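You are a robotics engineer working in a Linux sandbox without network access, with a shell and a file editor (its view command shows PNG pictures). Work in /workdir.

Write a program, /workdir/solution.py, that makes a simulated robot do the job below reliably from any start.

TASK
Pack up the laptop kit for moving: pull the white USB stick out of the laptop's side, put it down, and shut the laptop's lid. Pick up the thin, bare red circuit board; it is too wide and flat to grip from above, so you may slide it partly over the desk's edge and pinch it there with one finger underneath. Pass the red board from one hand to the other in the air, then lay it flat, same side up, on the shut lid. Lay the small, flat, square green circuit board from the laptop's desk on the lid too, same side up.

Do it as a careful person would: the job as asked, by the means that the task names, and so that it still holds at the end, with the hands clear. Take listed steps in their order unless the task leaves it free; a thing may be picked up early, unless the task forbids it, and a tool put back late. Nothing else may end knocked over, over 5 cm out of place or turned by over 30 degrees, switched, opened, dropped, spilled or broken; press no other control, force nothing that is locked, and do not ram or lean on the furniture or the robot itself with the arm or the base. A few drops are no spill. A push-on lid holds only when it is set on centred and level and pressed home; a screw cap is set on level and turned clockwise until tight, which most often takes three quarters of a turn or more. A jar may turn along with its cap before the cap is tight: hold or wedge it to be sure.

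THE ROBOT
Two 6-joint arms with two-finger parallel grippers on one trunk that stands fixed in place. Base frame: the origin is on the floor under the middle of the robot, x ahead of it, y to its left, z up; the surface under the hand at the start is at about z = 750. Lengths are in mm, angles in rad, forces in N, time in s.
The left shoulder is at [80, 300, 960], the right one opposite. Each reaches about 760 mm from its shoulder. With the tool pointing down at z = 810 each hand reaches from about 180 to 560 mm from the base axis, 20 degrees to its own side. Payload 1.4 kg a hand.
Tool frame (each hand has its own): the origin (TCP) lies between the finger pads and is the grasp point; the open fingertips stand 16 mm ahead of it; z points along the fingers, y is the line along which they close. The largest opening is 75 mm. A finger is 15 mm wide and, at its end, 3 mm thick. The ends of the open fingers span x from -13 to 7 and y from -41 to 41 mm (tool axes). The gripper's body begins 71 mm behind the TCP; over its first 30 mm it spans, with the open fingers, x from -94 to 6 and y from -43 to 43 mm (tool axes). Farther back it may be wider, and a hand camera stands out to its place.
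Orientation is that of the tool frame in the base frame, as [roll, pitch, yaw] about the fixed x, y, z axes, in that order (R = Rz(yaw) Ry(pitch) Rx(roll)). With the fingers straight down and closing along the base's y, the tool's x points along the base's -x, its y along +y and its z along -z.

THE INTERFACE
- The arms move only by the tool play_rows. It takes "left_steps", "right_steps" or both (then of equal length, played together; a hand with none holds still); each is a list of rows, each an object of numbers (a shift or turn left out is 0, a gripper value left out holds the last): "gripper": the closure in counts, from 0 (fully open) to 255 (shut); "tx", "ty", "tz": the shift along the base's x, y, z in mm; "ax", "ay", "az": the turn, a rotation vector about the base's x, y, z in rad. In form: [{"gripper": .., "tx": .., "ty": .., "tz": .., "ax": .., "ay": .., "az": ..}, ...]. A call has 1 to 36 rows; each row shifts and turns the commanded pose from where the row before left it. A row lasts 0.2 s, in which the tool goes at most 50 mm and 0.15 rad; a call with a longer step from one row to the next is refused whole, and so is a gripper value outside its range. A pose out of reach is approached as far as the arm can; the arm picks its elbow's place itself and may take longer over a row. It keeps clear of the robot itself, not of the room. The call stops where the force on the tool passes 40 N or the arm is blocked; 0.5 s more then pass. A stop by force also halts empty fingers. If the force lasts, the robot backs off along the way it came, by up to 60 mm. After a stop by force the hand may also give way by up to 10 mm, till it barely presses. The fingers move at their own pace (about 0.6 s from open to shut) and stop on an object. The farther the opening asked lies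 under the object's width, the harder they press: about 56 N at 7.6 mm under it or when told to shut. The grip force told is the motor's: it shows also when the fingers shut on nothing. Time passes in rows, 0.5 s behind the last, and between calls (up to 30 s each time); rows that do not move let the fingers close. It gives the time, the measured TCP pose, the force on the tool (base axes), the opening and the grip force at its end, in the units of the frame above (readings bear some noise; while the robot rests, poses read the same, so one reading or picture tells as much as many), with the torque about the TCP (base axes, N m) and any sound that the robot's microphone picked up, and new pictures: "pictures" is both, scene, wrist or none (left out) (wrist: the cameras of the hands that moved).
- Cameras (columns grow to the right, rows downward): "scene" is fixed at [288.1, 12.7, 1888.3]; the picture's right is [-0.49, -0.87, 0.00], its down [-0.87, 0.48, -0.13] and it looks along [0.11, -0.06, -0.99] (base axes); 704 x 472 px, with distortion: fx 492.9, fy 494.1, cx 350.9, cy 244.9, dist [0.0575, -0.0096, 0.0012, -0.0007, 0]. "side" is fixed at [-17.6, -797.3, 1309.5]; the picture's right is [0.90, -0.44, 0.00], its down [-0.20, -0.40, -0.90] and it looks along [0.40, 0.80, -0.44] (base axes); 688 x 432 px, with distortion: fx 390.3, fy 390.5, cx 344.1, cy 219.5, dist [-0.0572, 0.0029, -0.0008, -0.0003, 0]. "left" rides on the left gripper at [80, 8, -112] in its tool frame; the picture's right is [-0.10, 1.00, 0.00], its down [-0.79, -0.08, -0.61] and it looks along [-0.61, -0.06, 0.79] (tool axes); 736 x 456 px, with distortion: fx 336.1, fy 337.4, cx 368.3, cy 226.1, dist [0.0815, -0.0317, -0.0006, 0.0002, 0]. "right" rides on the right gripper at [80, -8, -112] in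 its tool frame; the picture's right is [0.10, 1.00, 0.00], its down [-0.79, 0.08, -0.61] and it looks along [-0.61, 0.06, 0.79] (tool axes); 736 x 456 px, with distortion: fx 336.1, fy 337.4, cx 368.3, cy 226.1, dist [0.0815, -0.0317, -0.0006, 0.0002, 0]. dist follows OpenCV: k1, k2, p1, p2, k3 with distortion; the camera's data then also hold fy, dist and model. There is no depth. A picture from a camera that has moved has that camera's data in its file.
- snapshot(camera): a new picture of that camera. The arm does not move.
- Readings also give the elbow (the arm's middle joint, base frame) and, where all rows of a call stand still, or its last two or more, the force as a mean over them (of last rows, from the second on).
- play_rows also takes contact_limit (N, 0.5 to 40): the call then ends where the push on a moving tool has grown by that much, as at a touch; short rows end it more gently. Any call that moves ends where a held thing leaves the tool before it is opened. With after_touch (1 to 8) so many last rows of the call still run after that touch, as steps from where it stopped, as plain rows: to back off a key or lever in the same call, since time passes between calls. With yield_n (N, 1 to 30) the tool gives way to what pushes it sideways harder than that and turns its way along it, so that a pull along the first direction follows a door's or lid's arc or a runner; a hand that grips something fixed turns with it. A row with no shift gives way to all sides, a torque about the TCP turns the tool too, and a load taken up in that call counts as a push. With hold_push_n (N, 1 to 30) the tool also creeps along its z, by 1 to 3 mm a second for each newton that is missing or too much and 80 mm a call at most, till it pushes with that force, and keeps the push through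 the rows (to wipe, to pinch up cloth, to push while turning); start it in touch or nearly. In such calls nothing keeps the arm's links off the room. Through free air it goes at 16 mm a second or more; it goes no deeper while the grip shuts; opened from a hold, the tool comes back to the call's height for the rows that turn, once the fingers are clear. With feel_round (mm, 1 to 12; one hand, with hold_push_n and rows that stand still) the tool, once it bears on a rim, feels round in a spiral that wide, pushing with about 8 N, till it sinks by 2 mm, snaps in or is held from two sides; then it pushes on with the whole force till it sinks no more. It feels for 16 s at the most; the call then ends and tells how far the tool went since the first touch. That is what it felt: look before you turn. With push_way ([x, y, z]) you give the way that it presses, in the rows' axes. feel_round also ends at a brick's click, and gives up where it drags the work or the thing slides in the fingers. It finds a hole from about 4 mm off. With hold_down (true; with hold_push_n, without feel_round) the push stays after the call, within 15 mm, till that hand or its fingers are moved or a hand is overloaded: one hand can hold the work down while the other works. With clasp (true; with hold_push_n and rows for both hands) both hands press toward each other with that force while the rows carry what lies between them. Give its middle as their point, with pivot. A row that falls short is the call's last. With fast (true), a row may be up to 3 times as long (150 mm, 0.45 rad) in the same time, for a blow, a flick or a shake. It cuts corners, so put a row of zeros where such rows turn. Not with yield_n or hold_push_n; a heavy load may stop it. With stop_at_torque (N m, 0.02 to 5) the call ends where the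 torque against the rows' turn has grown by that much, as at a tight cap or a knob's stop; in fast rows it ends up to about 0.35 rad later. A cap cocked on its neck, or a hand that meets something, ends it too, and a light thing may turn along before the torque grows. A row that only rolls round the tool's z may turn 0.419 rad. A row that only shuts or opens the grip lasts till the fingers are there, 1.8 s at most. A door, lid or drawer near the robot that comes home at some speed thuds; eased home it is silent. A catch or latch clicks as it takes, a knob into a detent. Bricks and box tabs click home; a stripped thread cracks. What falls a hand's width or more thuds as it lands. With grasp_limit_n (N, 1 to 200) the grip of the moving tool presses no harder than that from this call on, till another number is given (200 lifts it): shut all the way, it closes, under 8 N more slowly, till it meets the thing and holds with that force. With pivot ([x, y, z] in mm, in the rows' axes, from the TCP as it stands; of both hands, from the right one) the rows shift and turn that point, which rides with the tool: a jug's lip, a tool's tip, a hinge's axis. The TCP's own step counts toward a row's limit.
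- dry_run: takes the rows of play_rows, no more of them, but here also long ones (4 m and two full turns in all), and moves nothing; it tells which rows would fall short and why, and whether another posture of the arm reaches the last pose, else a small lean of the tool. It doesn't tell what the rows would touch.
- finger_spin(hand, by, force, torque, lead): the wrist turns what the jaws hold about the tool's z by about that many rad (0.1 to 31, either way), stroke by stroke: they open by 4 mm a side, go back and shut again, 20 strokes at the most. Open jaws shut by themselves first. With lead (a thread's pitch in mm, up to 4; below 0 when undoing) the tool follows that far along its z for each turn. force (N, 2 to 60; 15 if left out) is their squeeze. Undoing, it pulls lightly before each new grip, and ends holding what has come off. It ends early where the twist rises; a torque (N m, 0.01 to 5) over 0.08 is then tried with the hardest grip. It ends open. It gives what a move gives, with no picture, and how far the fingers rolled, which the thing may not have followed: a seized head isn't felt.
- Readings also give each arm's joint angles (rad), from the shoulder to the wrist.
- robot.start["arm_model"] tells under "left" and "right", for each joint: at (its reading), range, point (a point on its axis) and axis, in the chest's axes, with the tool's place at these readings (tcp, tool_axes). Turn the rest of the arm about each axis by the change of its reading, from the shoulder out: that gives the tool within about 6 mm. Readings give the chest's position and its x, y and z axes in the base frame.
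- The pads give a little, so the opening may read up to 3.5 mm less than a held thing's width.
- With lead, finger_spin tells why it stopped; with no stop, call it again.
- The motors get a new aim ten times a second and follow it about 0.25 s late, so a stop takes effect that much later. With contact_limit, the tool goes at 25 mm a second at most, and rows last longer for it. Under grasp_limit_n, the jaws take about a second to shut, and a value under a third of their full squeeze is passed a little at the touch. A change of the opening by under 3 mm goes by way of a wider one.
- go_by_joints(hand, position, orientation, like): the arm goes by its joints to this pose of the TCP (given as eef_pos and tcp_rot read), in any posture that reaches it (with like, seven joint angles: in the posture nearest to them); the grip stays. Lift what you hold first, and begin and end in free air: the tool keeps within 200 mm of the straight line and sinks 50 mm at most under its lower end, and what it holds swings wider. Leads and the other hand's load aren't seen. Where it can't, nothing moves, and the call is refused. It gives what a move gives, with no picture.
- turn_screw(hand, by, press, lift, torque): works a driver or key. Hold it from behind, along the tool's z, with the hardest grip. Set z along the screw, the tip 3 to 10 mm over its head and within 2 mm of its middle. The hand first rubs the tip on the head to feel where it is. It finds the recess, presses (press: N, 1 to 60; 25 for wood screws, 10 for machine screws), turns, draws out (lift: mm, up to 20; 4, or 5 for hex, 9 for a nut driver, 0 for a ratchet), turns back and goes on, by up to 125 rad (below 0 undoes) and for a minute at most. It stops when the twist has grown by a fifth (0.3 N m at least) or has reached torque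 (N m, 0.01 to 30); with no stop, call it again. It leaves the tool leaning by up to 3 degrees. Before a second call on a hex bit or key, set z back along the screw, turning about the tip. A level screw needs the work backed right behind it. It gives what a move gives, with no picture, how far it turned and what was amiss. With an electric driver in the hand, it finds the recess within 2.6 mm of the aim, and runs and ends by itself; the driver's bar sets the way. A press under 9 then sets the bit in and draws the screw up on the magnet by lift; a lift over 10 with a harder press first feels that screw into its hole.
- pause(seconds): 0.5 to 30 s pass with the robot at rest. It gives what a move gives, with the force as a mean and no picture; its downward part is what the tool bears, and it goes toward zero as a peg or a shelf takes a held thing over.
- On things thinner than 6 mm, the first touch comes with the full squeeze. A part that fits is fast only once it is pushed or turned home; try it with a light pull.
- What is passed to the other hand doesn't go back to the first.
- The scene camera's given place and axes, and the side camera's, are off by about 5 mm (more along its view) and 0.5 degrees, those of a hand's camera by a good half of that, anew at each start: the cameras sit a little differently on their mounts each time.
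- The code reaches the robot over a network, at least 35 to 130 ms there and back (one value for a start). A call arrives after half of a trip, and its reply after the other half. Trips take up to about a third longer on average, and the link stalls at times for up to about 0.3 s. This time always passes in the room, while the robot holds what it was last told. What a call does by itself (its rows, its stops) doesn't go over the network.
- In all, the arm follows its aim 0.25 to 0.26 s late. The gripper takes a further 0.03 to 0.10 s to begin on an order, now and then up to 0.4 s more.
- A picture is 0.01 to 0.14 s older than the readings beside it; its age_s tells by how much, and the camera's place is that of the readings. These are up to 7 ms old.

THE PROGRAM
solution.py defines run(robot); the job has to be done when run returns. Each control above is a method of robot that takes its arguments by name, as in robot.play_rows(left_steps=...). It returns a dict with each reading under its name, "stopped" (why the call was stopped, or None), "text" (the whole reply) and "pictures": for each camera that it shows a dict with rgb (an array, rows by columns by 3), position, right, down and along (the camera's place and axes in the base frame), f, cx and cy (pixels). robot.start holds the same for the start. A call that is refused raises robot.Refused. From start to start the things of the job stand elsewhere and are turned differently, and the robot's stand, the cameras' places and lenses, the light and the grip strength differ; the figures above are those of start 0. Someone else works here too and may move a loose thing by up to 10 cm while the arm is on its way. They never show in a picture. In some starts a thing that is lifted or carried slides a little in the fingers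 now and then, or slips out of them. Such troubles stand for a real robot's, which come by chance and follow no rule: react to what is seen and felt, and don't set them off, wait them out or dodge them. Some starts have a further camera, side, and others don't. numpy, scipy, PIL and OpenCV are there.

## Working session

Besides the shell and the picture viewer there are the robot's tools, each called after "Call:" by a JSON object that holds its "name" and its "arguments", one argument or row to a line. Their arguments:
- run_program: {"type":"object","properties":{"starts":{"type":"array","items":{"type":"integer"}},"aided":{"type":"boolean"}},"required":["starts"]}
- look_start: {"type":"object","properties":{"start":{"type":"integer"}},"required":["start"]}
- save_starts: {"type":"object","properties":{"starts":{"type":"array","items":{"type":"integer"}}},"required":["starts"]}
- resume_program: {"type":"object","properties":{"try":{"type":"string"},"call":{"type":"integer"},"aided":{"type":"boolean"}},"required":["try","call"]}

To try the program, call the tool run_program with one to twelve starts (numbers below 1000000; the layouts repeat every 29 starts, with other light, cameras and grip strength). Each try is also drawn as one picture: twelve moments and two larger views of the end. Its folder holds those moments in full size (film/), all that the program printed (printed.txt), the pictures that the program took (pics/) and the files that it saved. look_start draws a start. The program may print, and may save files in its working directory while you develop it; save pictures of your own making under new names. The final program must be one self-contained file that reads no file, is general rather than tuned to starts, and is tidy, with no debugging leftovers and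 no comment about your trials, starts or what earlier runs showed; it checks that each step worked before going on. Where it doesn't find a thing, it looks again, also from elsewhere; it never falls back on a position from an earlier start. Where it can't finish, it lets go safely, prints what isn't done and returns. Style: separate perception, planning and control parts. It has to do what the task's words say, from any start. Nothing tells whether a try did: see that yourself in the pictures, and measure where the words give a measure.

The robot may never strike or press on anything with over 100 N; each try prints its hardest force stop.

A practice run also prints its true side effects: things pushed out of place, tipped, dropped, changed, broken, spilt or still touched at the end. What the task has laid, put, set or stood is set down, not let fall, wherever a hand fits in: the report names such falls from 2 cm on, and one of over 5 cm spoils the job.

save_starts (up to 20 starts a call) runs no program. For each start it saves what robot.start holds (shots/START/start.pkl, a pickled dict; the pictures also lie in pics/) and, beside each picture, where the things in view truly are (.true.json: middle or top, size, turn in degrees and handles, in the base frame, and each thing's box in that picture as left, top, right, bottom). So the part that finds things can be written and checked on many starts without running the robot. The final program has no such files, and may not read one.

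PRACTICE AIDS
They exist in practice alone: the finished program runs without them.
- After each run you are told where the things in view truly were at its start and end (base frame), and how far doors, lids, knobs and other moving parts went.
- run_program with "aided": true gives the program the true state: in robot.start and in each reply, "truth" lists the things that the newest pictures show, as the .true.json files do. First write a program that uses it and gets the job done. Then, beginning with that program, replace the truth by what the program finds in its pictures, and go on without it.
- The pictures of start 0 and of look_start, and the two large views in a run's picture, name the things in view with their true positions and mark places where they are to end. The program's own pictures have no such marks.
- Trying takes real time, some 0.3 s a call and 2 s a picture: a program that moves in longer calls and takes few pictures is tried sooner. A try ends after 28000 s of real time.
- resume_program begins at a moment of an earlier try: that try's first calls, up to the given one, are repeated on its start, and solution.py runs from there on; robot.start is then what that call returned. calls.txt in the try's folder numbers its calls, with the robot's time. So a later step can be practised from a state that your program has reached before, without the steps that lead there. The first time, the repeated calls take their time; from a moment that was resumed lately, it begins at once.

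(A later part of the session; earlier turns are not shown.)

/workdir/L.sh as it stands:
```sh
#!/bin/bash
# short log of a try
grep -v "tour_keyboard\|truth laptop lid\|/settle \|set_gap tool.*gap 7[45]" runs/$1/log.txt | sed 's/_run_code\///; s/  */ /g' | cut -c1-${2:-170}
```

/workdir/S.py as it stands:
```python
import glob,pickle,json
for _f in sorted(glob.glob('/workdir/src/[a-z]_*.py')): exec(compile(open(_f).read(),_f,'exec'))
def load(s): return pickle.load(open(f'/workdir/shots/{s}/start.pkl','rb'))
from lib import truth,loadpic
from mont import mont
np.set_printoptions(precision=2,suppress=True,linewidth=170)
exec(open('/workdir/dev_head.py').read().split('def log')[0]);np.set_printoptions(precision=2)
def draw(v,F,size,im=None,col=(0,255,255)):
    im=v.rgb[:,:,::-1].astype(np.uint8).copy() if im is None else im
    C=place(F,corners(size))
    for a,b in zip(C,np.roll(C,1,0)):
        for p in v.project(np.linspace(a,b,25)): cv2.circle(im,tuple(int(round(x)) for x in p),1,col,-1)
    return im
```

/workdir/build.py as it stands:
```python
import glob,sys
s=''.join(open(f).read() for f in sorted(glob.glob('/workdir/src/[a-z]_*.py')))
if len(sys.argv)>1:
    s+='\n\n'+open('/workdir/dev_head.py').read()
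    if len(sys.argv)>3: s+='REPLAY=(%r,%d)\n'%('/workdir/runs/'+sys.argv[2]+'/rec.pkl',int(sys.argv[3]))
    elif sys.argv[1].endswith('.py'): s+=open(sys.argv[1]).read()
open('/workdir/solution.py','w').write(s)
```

Call:
{"name": "run_program", "arguments": {
  "starts": [0],
  "aided": true
}}

```text
start 0: the program ran to its end; ended at 302 s after 158 calls; force stops 0; side effects: none; picture: runs/013_start0/film.png
truly, at the start (base frame, mm): white usb stick middle [486.0, 249.0, 761.0], turned 3.0 degrees; laptop lid middle [661.0, 48.0, 890.0], turned to 109.0 degrees (shut 0.0, open 109.0); bare circuit board middle [373.0, -271.0, 753.0], turned -64.0 degrees; laptop middle [494.0, 27.0, 761.0], turned 3.0 degrees; control board middle [359.0, -404.0, 755.0], turned 150.0 degrees; mouse receiver middle [448.0, 228.0, 761.0], turned 3.0 degrees; phone lead middle [383.0, 391.0, 758.0]; programmer lead middle [540.0, -266.0, 753.0]; laptop charging plug middle [571.0, 234.0, 761.0], turned 3.0 degrees; upload key middle [574.0, 201.0, 773.0], slid to -0.0 (shut 0.0, open 1.0); phone lead plug middle [549.0, 475.0, 843.0], turned -28.0 degrees; mouse middle [590.0, -385.0, 769.0], turned 0.0 degrees; phone charger middle [549.0, 475.0, 806.0], turned -28.0 degrees; phone lead connector middle [625.0, 298.0, 753.0], turned -59.0 degrees; mouse wheel middle [621.0, -385.0, 773.0], turned to 0.0 degrees (shut 0.0, open 360.0); plain power strip middle [592.0, 451.0, 764.0], turned -28.0 degrees
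truly, at the end (base frame, mm): white usb stick middle [484.0, 290.0, 754.0], turned 4.0 degrees; laptop lid middle [495.0, 38.0, 779.0], turned to -0.0 degrees (shut 0.0, open 109.0); bare circuit board middle [441.0, 89.0, 785.0], turned 3.0 degrees; laptop middle [494.0, 27.0, 761.0], turned 3.0 degrees; control board middle [449.0, -21.0, 787.0], turned 138.0 degrees; phone lead middle [383.0, 391.0, 758.0]; mouse receiver middle [448.0, 228.0, 761.0], turned 3.0 degrees; programmer lead middle [540.0, -266.0, 753.0]; phone lead plug middle [549.0, 475.0, 843.0], turned -28.0 degrees; phone charger middle [549.0, 475.0, 806.0], turned -28.0 degrees; laptop charging plug middle [571.0, 235.0, 761.0], turned 3.0 degrees; mouse middle [590.0, -385.0, 769.0], turned 0.0 degrees; plain power strip middle [592.0, 451.0, 764.0], turned -28.0 degrees; phone lead connector middle [625.0, 298.0, 753.0], turned -59.0 degrees; chip programmer middle [635.0, -226.0, 756.0], turned -24.0 degrees; laptop mains plug middle [669.0, 414.0, 803.0], turned -28.0 degrees
truly, parts that move: laptop lid turns from 0 (shut) to 109 (open) degrees: 109 at the start, -0 to 109.1 on the way, -0 at the end; upload key slides from 0 (shut) to 1 (open) mm: -0 at the start, -0 to -0 on the way, -0 at the end; mouse wheel turns from 0 (shut) to 360 (open) degrees: 0 at the start, 0 to 0 on the way, 0 at the end; laptop power key slides from 0 (shut) to 1 (open) mm: -0 at the start, -0 to -0 on the way, -0 at the end
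The laptop kit is packed.
```

```bash
cd /workdir; ./L.sh 013_start0 | sed -n '/survey/,$p' | grep -v "let_go\|park"; cp solution.py dev_013.py; python3 build.py; cp solution.py good_v1.py
```

```text
#66 t139 r pass_red/survey/travel tool [ 248.4 -339.1 956.2] miss [ 1.5 -0.9 -0.5] F [ 5.3 -0.2 1.6] gap 75.1 
 truth white usb stick [484.0, 290.0, 754.0] 4.0 90 
 truth bare circuit board [373.0, -271.0, 753.0] -64.0 0 
 truth control board [359.0, -404.0, 755.0] 150.0 0 
#67 t140 r pass_red/survey/look tool [ 248.3 -339.5 956.2] miss [ 1.6 -0.4 -0.5] F [3. 0.6 1.7] gap 75.1 
 find_board red z755 [ 367.9 -273.8 755.4] yaw -63.7 tilt 0.0 [ 0 12 23 24] (0.1s)
 find_board green z755 [ 357.8 -405. 755.4] yaw -30.7 tilt 0.0 [24 23 10 14] (0.1s)
 find_desk_edge [ 263. -355. 750.8] yaw 0.0 tilt 0.0 (0.3s)
#68 t142 r pass_red/survey/travel tool [ 332.7 -341.2 955.7] miss [2.3 1.3 0.1] F [-6.6 0.5 -3. ] gap 75.1 
 truth white usb stick [484.0, 290.0, 754.0] 4.0 90 
 truth bare circuit board [373.0, -271.0, 753.0] -64.0 0 
 truth control board [359.0, -404.0, 755.0] 150.0 0 
#69 t143 r pass_red/survey/look tool [ 333. -340.7 955.9] miss [ 2. 0.7 -0.1] F [-3.6 0. -1.1] gap 75.1 
 find_board red z755 [ 371.1 -271.7 755.4] yaw -63.3 tilt 0.0 [24 24 0 23] (0.1s)
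 find_board green z755 [ 358.3 -404.5 755.3] yaw -30.2 tilt 0.0 [23 22 17 18] (0.1s)
#70 t145 r pass_red/survey/travel tool [ 397.9 -340.5 956.4] miss [ 2.1 0.5 -0.6] F [-4.3 0.5 -2. ] gap 75.1 
 truth white usb stick [484.0, 290.0, 754.0] 4.0 90 
 truth bare circuit board [373.0, -271.0, 753.0] -64.0 0 
 truth control board [359.0, -404.0, 755.0] 150.0 0 
#71 t146 r pass_red/survey/look tool [ 398. -340.1 956.4] miss [ 2. 0.1 -0.6] F [-3.8 -0.2 -1.6] gap 75.1 
 find_board red z755 [ 372. -271.7 755.4] yaw -63.7 tilt 0.0 [24 7 0 21] (0.2s)
 find_board green z755 - (0.1s)
 find_board green z788 - (0.0s)
 clutter [([584.0, -388.0], [52.0, 32.0]), ([610.0, -612.0], [26.0, 24.0]), ([598.0, -528.0], [14.0, 8.0]), ([624.0, -236.0], [8.0, 8.0]), ([630.0, -212.0], [6.0, 8.0])]
 best_of pinch the red board 18.0 n 75 k 27
 plan_pinch dip 33 at [ 243. -435. 753.1] (1.0s)
 best_of slide the red board 23.9 n 2 k 0
 free_spot [ 416. -416. 755.4] yaw 0.0 tilt 0.0 (0.1s)
 best_of take the green board 20.0 n 8 k 0
#73 t150 r pick_up/take/travel tool [ 357.4 -405.6 800.9] miss [0.9 1.2 2.5] F [-5.9 2.5 1.2] gap 75.1 
 truth white usb stick [484.0, 290.0, 754.0] 4.0 90 
 truth bare circuit board [373.0, -271.0, 753.0] -64.0 0 
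 truth control board [359.0, -404.0, 755.0] 150.0 0 
#74 t151 r take/check_board/look tool [ 356.8 -405.1 800.5] miss [1.5 0.6 3. ] F [-1.4 1.1 1.8] gap 75.1 
 find_board green z755 [ 358.2 -405.6 755.4] yaw -30.2 tilt 0.1 [21 20 21 23] (0.1s)
#75 t152 r take/close_on/set_gap tool [ 357.3 -405.4 799.7] miss [0.9 1. 3.7] F [ 2.5 -0.3 0.4] gap 63.8 
#76 t153 r take/close_on/glide tool [ 357.2 -406.1 779.3] miss [0.9 0.6 0.2] F [0.6 1.2 2.1] gap 63.8 
#77 t155 r take/close_on/glide tool [ 356.2 -406.5 766.6] miss [ 1.8 0.9 -1.1] F [-0.7 0.6 3.6] gap 63.8 
#78 t156 r close_on/grip/set_gap tool [ 356.1 -406.6 766.8] miss [ 2. 1.1 -1.3] F [-2.2 -0.1 2.8] gap 43.3 
 best_of lay the green board 20.0 n 8 k 0
 plan_lay [ 416. -416. 755.4] yaw 0.0 tilt 0.0 (0.0s)
#79 t160 r put_down/carry/glide tool [ 413.8 -417.4 778. ] miss [2.2 1.4 1.5] F [-4.9 1.1 1.3] gap 43.3 
#80 t162 r put_down/set_down/glide tool [ 414.9 -417.7 766.6] miss [ 0.9 1.8 -3.1] F [ 1.9 -2.5 2.8] gap 43.3 
 truth white usb stick [484.0, 290.0, 754.0] 4.0 90 
 truth bare circuit board [373.0, -271.0, 753.0] -64.0 0 
 truth control board [416.0, -418.0, 755.0] -179.0 0 
#85 t168 r put_down/check_board/look tool [ 415.1 -418. 799.6] miss [0.6 2.1 3.8] F [-1.2 0.6 -0.6] gap 75.0 
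 find_board green z755 [ 415.7 -417.5 755.4] yaw 1.0 tilt 0.0 [22 23 24 23] (0.0s)
#87 t172 r slide_red/take/travel tool [ 370.7 -275.7 803.9] miss [1.5 1.3 0.7] F [ 3.1 -1. -1.6] gap 75.0 
 truth white usb stick [484.0, 290.0, 754.0] 4.0 90 
 truth bare circuit board [373.0, -271.0, 753.0] -64.0 0 
 truth control board [416.0, -418.0, 755.0] -179.0 0 
#88 t172 r take/check_board/look tool [ 370.7 -275.7 803.9] miss [1.5 1.3 0.7] F [ 3.6 -0.6 -0.5] gap 75.0 
 find_board red z755 [ 373.1 -270.1 755.6] yaw -63.7 tilt 0.1 [23 24 24 24] (0.1s)
#89 t174 r take/close_on/glide tool [ 381.4 -271.3 788.1] miss [ 1. 1.3 -1.6] F [-4.7 -0.4 3.5] gap 75.0 
#93 t178 r take/close_on/glide tool [ 378.3 -270.2 774. ] miss [ 4.1 0.1 -1.5] F [ 0.5 -0.7 2.1] gap 74.9 
#94 t180 r take/close_on/glide tool [ 377.6 -272.8 773.2] miss [-6. -2.6 -0.7] F [ 5.9 0.4 -0.7] gap 75.0 
#95 t183 r take/close_on/glide tool [ 371. -274.7 768.7] miss [-4.4 -1.8 -1.9] F [ 4.5 -1. 0.6] gap 74.9 
#96 t184 r close_on/grip/set_gap tool [ 369.9 -274.7 768.9] miss [-3.4 -1.8 -2.1] F [0.5 0.5 1.2] gap 68.7 
#98 t193 r pass_red/slide_red/glide tool [ 279.6 -409.1 769.4] miss [ 0.4 -0.8 -1.3] F [3. 0.8 2.2] gap 68.7 
#99 t194 r slide_red/set_down/glide tool [ 279.7 -409.8 768.9] miss [ 0.2 -0.2 -4.2] F [1.3 0.2 6.2] gap 68.7 
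 truth white usb stick [484.0, 290.0, 754.0] 4.0 90 
 truth bare circuit board [278.0, -408.0, 753.0] 0.0 0 
 truth control board [416.0, -418.0, 755.0] -179.0 0 
#104 t200 r slide_red/check_board/look tool [ 288.2 -409.8 805.2] miss [-0.4 -0.1 -1.4] F [-1.3 -0.2 -2.4] gap 75.2 
 find_board red z755 [ 278.4 -407.5 756. ] yaw -0.3 tilt 0.0 [24 24 21 20] (0.1s)
 best_of pinch the red board 17.5 n 15 k 12
 plan_pinch dip 33 at [ 243. -432.4 753.7] (0.2s)
 best_of pass the board 0.2 n 54 k 12
 plan_handover [ 306.9 -249.5 796.6][-0.2 0.9 -0.4] (1.2s)
#105 t204 r pass_red/pinch_red/set_gap tool [ 289.6 -409.8 806.9] miss [-1.8 -0.1 -3.1] F [ 0. -0.5 -1.5] gap 40.0 
#106 t210 r pass_red/pinch_red/travel tool [ 243.5 -465.8 754.8] miss [-0.5 3.4 -1.1] F [-1.7 3.8 3.5] gap 40.0 
#108 t213 r pass_red/pinch_red/glide tool [ 242.2 -434.5 752.4] miss [0.8 2.1 1.2] F [-1.7 2.4 1.5] gap 40.0 
#109 t215 r pass_red/pinch_red/glide tool [ 240.6 -429.9 756.8] miss [ 2.3 -2.4 0.9] F [ 0.3 -3.2 -3.7] gap 40.0 
#110 t217 r pinch_red/grip/set_gap tool [ 239.4 -418.3 779.5] miss [ 3.6 -14.1 -21.8] F [ 0.2 -0.4 3.6] gap 5.0 
#111 t220 r pass_red/pinch_red/glide tool [ 301.9 -433.5 798.6] miss [1.1 1.2 3.1] F [-3.7 2.3 0.8] gap 5.0 
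#112 t224 r hand_over/carry/glide tool [ 302.6 -248.1 794.4] miss [ 4.3 -1.4 2.2] F [ 1.1 -2.9 -0.9] gap 5.0 
#114 t229 l pass_red/hand_over/travel tool [ 312.9 -191.8 846.2] miss [ 1.1 -1.7 -3.2] F [-0.6 1.5 -0.5] gap 74.5 
 truth white usb stick [484.0, 290.0, 754.0] 4.0 90 
 truth bare circuit board [333.0, -213.0, 791.0] 14.0 27 
 truth control board [416.0, -418.0, 755.0] -179.0 0 
#115 t230 l pass_red/hand_over/look tool [ 312.7 -191.8 846.2] miss [ 1.3 -1.7 -3.2] F [-2.5 5. 0.2] gap 74.5 
 find_board red z793 [ 333. -214.4 794.6] yaw 14.1 tilt 27.5 [24 19 19 24] (0.1s)
#116 t232 l hand_over/close_on/glide tool [ 320.3 -193.2 816.9] miss [ 2.3 -1.4 2.2] F [ 2.1 -7. -2.1] gap 74.5 
#120 t236 l hand_over/close_on/glide tool [ 327. -202.3 807.3] miss [ 1.1 1.5 -4.2] F [-3.4 5.3 1.6] gap 74.5 
#121 t238 l hand_over/close_on/glide tool [ 329.8 -208.6 808.4] miss [-0.2 -3.1 -0.5] F [-3.5 5.6 0.6] gap 74.6 
#122 t241 l hand_over/close_on/glide tool [ 333.9 -213.9 801.8] miss [-1.2 -5.9 1.8] F [-1.3 4. 0.7] gap 74.6 
#123 t242 l close_on/grip/set_gap tool [ 334.1 -212.5 801.2] miss [-1.4 -7.3 2.4] F [-2.3 5. 0.4] gap 69.2 
#124 t243 r hand_over/release/set_gap tool [ 302.3 -246.9 794.5] miss [ 4.6 -2.6 2.1] F [-0.7 -2.2 -0.9] gap 29.8 
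#125 t245 r pass_red/hand_over/glide tool [ 317.2 -292.7 816. ] miss [ 1.4 -0.6 1.7] F [-1. 2.1 1.1] gap 29.8 
 best_of lay the red board 19.9 n 48 k 8
 plan_lay [443.8 89.8 788.4] yaw 3.3 tilt 0.0 (0.2s)
#126 t251 l put_down/carry/glide tool [444.9 90.6 808.6] miss [-0.6 -0.7 -0. ] F [-2. 0.5 0.1] gap 69.2 
#127 t253 l put_down/set_down/glide tool [445.9 90.1 799.5] miss [-1.8 -0.2 -3.2] F [ 1.2 -0.5 3.9] gap 69.2 
 truth white usb stick [484.0, 290.0, 754.0] 4.0 90 
 truth bare circuit board [441.0, 89.0, 785.0] 3.0 0 
 truth control board [416.0, -418.0, 755.0] -179.0 0 
#132 t258 l put_down/check_board/look tool [445.3 91.3 833.8] miss [-1.2 -1.4 2.5] F [-0.2 -0.2 -1.7] gap 75.0 
 find_board red z788 [442.8 89.9 788.5] yaw 3.0 tilt 0.2 [24 24 21 23] (0.1s)
#135 t268 r lay_board/survey/travel tool [ 251.3 -341.1 955.5] miss [-1.3 1.1 0.2] F [ 0.1 -0.9 0.1] gap 74.7 
 truth white usb stick [484.0, 290.0, 754.0] 4.0 90 
 truth bare circuit board [441.0, 89.0, 785.0] 3.0 0 
 truth control board [416.0, -418.0, 755.0] -179.0 0 
#136 t268 r lay_board/survey/look tool [ 251.3 -340.8 955.5] miss [-1.4 0.8 0.2] F [ 2.7 -0.8 -0.2] gap 74.7 
 find_board red z755 - (0.0s)
 find_board red z788 [435.6 81.6 788.4] yaw 3.7 tilt 0.0 [ 5 6 24 24] (0.1s)
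 find_board green z755 [ 416.3 -417. 755.4] yaw 0.7 tilt 0.0 [22 8 0 22] (0.1s)
#137 t270 r lay_board/survey/travel tool [ 334.9 -341.5 952.7] miss [0.1 1.5 3.1] F [-3.5 0.5 -0.9] gap 74.7 
 truth white usb stick [484.0, 290.0, 754.0] 4.0 90 
 truth bare circuit board [441.0, 89.0, 785.0] 3.0 0 
 truth control board [416.0, -418.0, 755.0] -179.0 0 
#138 t271 r lay_board/survey/look tool [ 335.1 -341.5 952.9] miss [-0.2 1.5 2.9] F [-3.4 0.4 -1.3] gap 74.7 
 find_board red z755 - (0.0s)
 find_board red z788 - (0.0s)
 find_board green z755 [ 416.5 -418.1 755.4] yaw 2.0 tilt 0.0 [13 9 14 9] (0.1s)
#139 t273 r lay_board/survey/travel tool [ 399.6 -340.5 955.2] miss [0.3 0.5 0.6] F [-8.6 1.4 -3.4] gap 74.7 
 truth white usb stick [484.0, 290.0, 754.0] 4.0 90 
 truth bare circuit board [441.0, 89.0, 785.0] 3.0 0 
 truth control board [416.0, -418.0, 755.0] -179.0 0 
#140 t274 r lay_board/survey/look tool [ 400.4 -340.6 955.3] miss [-0.4 0.6 0.5] F [-3.9 0.8 -1.4] gap 74.7 
 find_board red z755 - (0.0s)
 find_board red z788 - (0.0s)
 find_board green z755 [ 417.1 -418.2 755.4] yaw 0.9 tilt 0.0 [24 17 16 22] (0.1s)
 clutter [([584.0, -386.0], [52.0, 34.0]), ([610.0, -612.0], [26.0, 24.0]), ([602.0, -528.0], [14.0, 8.0]), ([624.0, -234.0], [8.0, 10.0])]
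 best_of take the green board 20.0 n 8 k 0
#142 t277 r pick_up/take/travel tool [ 416.7 -417.9 803.8] miss [ 0.3 -0.2 -0.3] F [-1.6 1.7 1.3] gap 74.7 
 truth white usb stick [484.0, 290.0, 754.0] 4.0 90 
 truth bare circuit board [441.0, 89.0, 785.0] 3.0 0 
 truth control board [416.0, -418.0, 755.0] -179.0 0 
#143 t278 r take/check_board/look tool [ 416.7 -417.9 803.8] miss [ 0.3 -0.2 -0.3] F [0.1 0.4 1.3] gap 74.7 
 find_board green z755 [ 415.9 -419.4 755.6] yaw 0.5 tilt 0.1 [19 23 24 23] (0.1s)
#144 t279 r take/close_on/set_gap tool [ 415.6 -418.8 801.4] miss [1.5 0.7 2. ] F [1.4 1. 1.1] gap 63.6 
#145 t280 r take/close_on/glide tool [ 412.4 -419.4 778.3] miss [3.4 0. 1.5] F [-5.7 1.5 0.8] gap 63.6 
#147 t282 r take/close_on/glide tool [ 414.7 -419. 766.3] miss [ 1.1 -0.3 -0.7] F [-0.5 0.2 3.1] gap 63.6 
#148 t284 r close_on/grip/set_gap tool [ 414. -419.4 766.4] miss [ 1.7 0.1 -0.8] F [-1.9 0.2 2.9] gap 43.2 
 best_of lay the green board 19.3 n 48 k 15
 plan_lay [450.1 -20. 788.4] yaw -41.7 tilt 0.0 (0.3s)
#149 t291 r put_down/carry/glide tool [448.7 -18.6 810.3] miss [ 1.3 -1.5 2.2] F [0.9 0.3 0.4] gap 43.2 
#150 t293 r put_down/set_down/glide tool [449.2 -19.4 799.7] miss [ 0.7 -0.7 -3.2] F [-1.8 -0.8 2.8] gap 43.2 
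 truth white usb stick [484.0, 290.0, 754.0] 4.0 90 
 truth bare circuit board [441.0, 89.0, 785.0] 3.0 0 
 truth control board [449.0, -21.0, 787.0] 138.0 0 
#155 t299 r put_down/check_board/look tool [447.7 -20.3 831.8] miss [2.2 0.3 4.7] F [ 0.9 0.4 -1.6] gap 75.1 
 find_board green z788 [450.1 -20. 788.4] yaw -41.6 tilt 0.0 [14 24 23 22] (0.1s)
 truth white usb stick [484.0, 290.0, 754.0] 4.0 90 
 truth bare circuit board [441.0, 89.0, 785.0] 3.0 0 
 truth control board [449.0, -21.0, 787.0] 138.0 0 
 truth white usb stick [484.0, 290.0, 754.0] 4.0 90 
 truth bare circuit board [441.0, 89.0, 785.0] 3.0 0 
 truth control board [449.0, -21.0, 787.0] 138.0 0 
cpu 18.71316083
```

View /workdir/runs/013_start0/film.png

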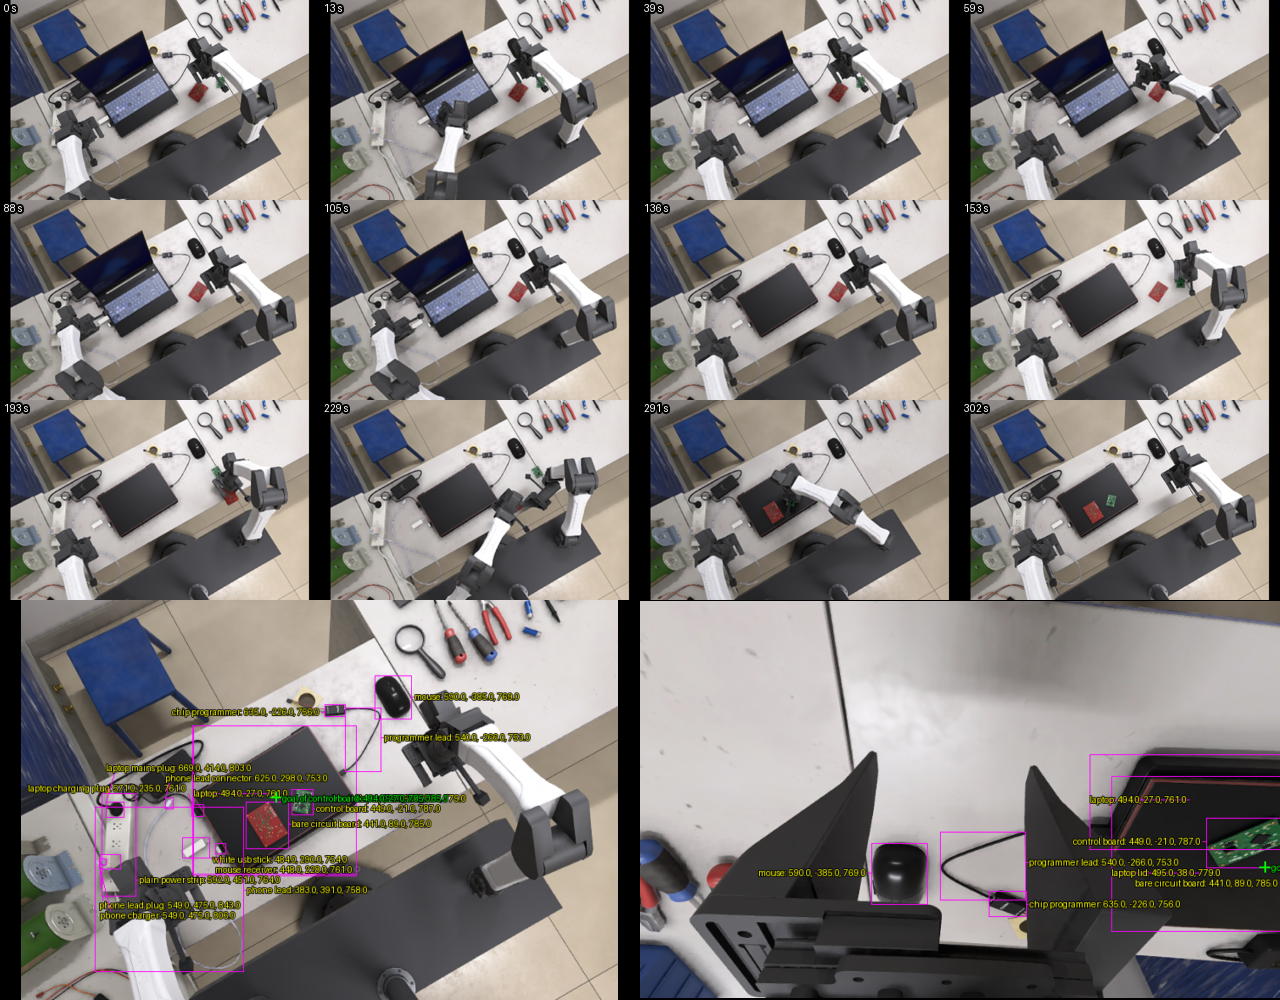

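```bash
cd /workdir && ls && wc -l src/*.py solution.py && cat build.py && cat L.sh && cat dry.py | head -150
```

```text
L.sh
R.py
S.py
build.py
calfit.pkl
cands.pkl
dev_013.py
dev_head.py
dry.py
good_v1.py
kin.py
lib.py
mont.py
old_job.py
pics
plot.py
runs
shots
solution.py
src
start0
t1.py
t10.py
t11.py
t12.py
t13.py
t14.py
t15.py
t16.py
t17.py
t18.py
t19.py
t2.py
t20.py
t21.py
t22.py
t23.py
t3.py
t30.py
t31.py
t32.py
t33.py
t34.py
t35.py
t36.py
t4.py
t5.py
t6.py
t7.py
t8.py
t9.py
tab.py
v
x1.py
x2.py
x3.py
x4.py
x5.py
x6.py
   111 src/a_head.py
   303 src/b_see.py
   161 src/c_arm.py
   199 src/d_plan.py
   339 src/e_grips.py
   161 src/f_control.py
   145 src/g_look.py
   258 src/h_job.py
  1677 solution.py
  3354 total
import glob,sys
s=''.join(open(f).read() for f in sorted(glob.glob('/workdir/src/[a-z]_*.py')))
if len(sys.argv)>1:
    s+='\n\n'+open('/workdir/dev_head.py').read()
    if len(sys.argv)>3: s+='REPLAY=(%r,%d)\n'%('/workdir/runs/'+sys.argv[2]+'/rec.pkl',int(sys.argv[3]))
    elif sys.argv[1].endswith('.py'): s+=open(sys.argv[1]).read()
open('/workdir/solution.py','w').write(s)
#!/bin/bash
# short log of a try
grep -v "tour_keyboard\|truth laptop lid\|/settle \|set_gap tool.*gap 7[45]" runs/$1/log.txt | sed 's/_run_code\///; s/  */ /g' | cut -c1-${2:-170}
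"""Runs the job against an ideal robot with true places, to find planning errors."""
import sys,time,traceback
from S import *
import S
def dry(s,red=None,green=None,verbose=False):
    st=load(s);T=truth(s)
    class R:
        start=st;Refused=KeyError
    job=Job(R());desk=job.desk;c=np.array(T['laptop']['centre'],float)
    world={}
    for col,n,o in(('red','bare circuit board',red),('green','control board',green)):
        t=T[n];x,y,yaw=o or (*t['centre'][:2],t['yaw']);world[col]=flat_pose(x,y,754.6,np.radians(yaw))
    notes=[];rows=[0]
    def play(self,r,**o): self.readings=self.aim.copy();rows[0]+=len(r)
    def set_gap(self,g):
        self.gap=g;self.body.set_gap(g)
    def grip(self,name,w): self.set_gap(w-.5);self.held=(name,w)
    rel=Arm._release=getattr(Arm,'_release',Arm.release)
    def release(self,gap=75):
        if self.held and 'board' in self.held[0] and not self.partner.held:
            F=self.tool()@self.in_hand;world[self.held[0].split()[0]]=flat_pose(*F[:2,3],float(desk.support_under(F[:3,3]))+4.6,yaw_of(F))
        if self.held and 'stick' in self.held[0]: world['out']=45
        rel(self,gap)
    fol=Arm._follow=getattr(Arm,'_follow',Arm.follow)
    worst={}
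    def follow(self,path,*a,**k):
        name=[f.name for f in traceback.extract_stack()[:-1] if f.name not in('glide','travel')][-1]
        for q in path[::2]:
            b=self.body.balls(q)
            for key,v in(('bar',clearance(b,[CROSSBAR,POST])),('joint',joint_room(self.model,q)*100),('arm',clearance(b,[],self.partner.balls()) if not self.partner.held else 99)):
                if v<worst.get(key,(1e9,))[0]: worst[key]=(round(v),name)
        fol(self,path,*a,**k)
    Arm.play=play;Arm.set_gap=set_gap;Arm.grip=grip;Arm.release=release;Arm.fix_command=lambda s:None;Arm.follow=follow;Arm.look=lambda s:None
    L=job.lookout
    desk.keyboard=flat_pose(c[0]+10.6,c[1]+11.6,772.5,np.radians(3.48))
    def calibrate():
        for a in(job.left,job.right):
            n=len(L.tour_keyboard(a))
            if n<7: notes.append('views %d'%n)
    def fs():
        job.left.set_gap(75);job.left.travel(shifted(stick_grip(desk.at_port(10)),45*Z),desk.everything());return desk.at_port(world.get('out',0))@pose((0,-3,0))
    def survey(*a):
        job.right.set_gap(75)
        for x,y,h,l in DESK_VIEWS+FURTHER_VIEWS*(s%3==0): job.right.travel(pose((x,y,955),turn(h*Z)@turn(-l*Y)@DOWN),desk.everything())
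        desk.boards.update({k:world[k] for k in BOARD_SIZES});desk.edge=flat_pose(c[0]-229,-350,750,0)
        P=grid_points(np.arange(180,640,4.),np.arange(-660,-60,4.))+750*Z
        cov=Box(c+(36,-447,-20),c+(156,-377,20)).distance(P)<0
        lead=cdist(P.reshape(-1,3)[:,:2],np.linspace(c[:2]+(-23,-193),c[:2]+(75,-357),60)).min(1).reshape(P.shape[:2])<4
        for b in desk.board_boxes()+desk.laptop(): cov|=b.distance(P)<2
        desk.map_things(P,~cov&~lead,cov|lead)
    def check_board(arm,col,exp): desk.boards[col]=aligned(world[col],exp);return desk.boards[col]
    has=job.height_above_support;job.height_above_support=lambda a,t=None: 0 if t is None else has(a,t)
    L.still_there=lambda c:True;L.find_stick=fs;L.survey=survey;L.check_board=check_board;L.keyboard_shows=lambda:False
    class O: pass
    def fb(v,col,pl,*a): o=O();o.frame=pl;return o
    S.find_board=fb
    bo=globals().setdefault('_bo',best_of)
    def best(options,score,what):
        sc=[]
        def s2(o): sc.append(score(o));return sc[-1]
        try: return bo(options,s2,what)
        finally: notes.append('%s %.2g/%d'%(' '.join(w for w in what.split() if w not in('the','board')),max(sc),np.argmax(sc)))
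    S.best_of=best
    pt=globals().setdefault('_pt',plan_taking)
    tg=job.taking_grip
    def tg2(b):
        g=tg(b);notes.append('take %s side %d lean %.2f'%(b[:3,3].round(),g.side,g.lean));return g
    job.taking_grip=tg2
    t=time.process_time()
    try:
        for f in(calibrate,job.unplug_stick,job.shut_lid,job.pass_red,lambda:job.lay_board(job.left,'red'),lambda:job.lay_board(job.right,'green'),job.finish): f()
        res='ok'
    except Trouble as e:
        res='FAIL %s @%s'%(e,'/'.join(f.name for f in traceback.extract_tb(sys.exc_info()[2])[1:]))
    print(s,res,'%.0fs'%(time.process_time()-t),rows[0],'; '.join(notes),worst,flush=True)
if __name__=='__main__':
    for s in map(int,sys.argv[1:]): dry(s)
```

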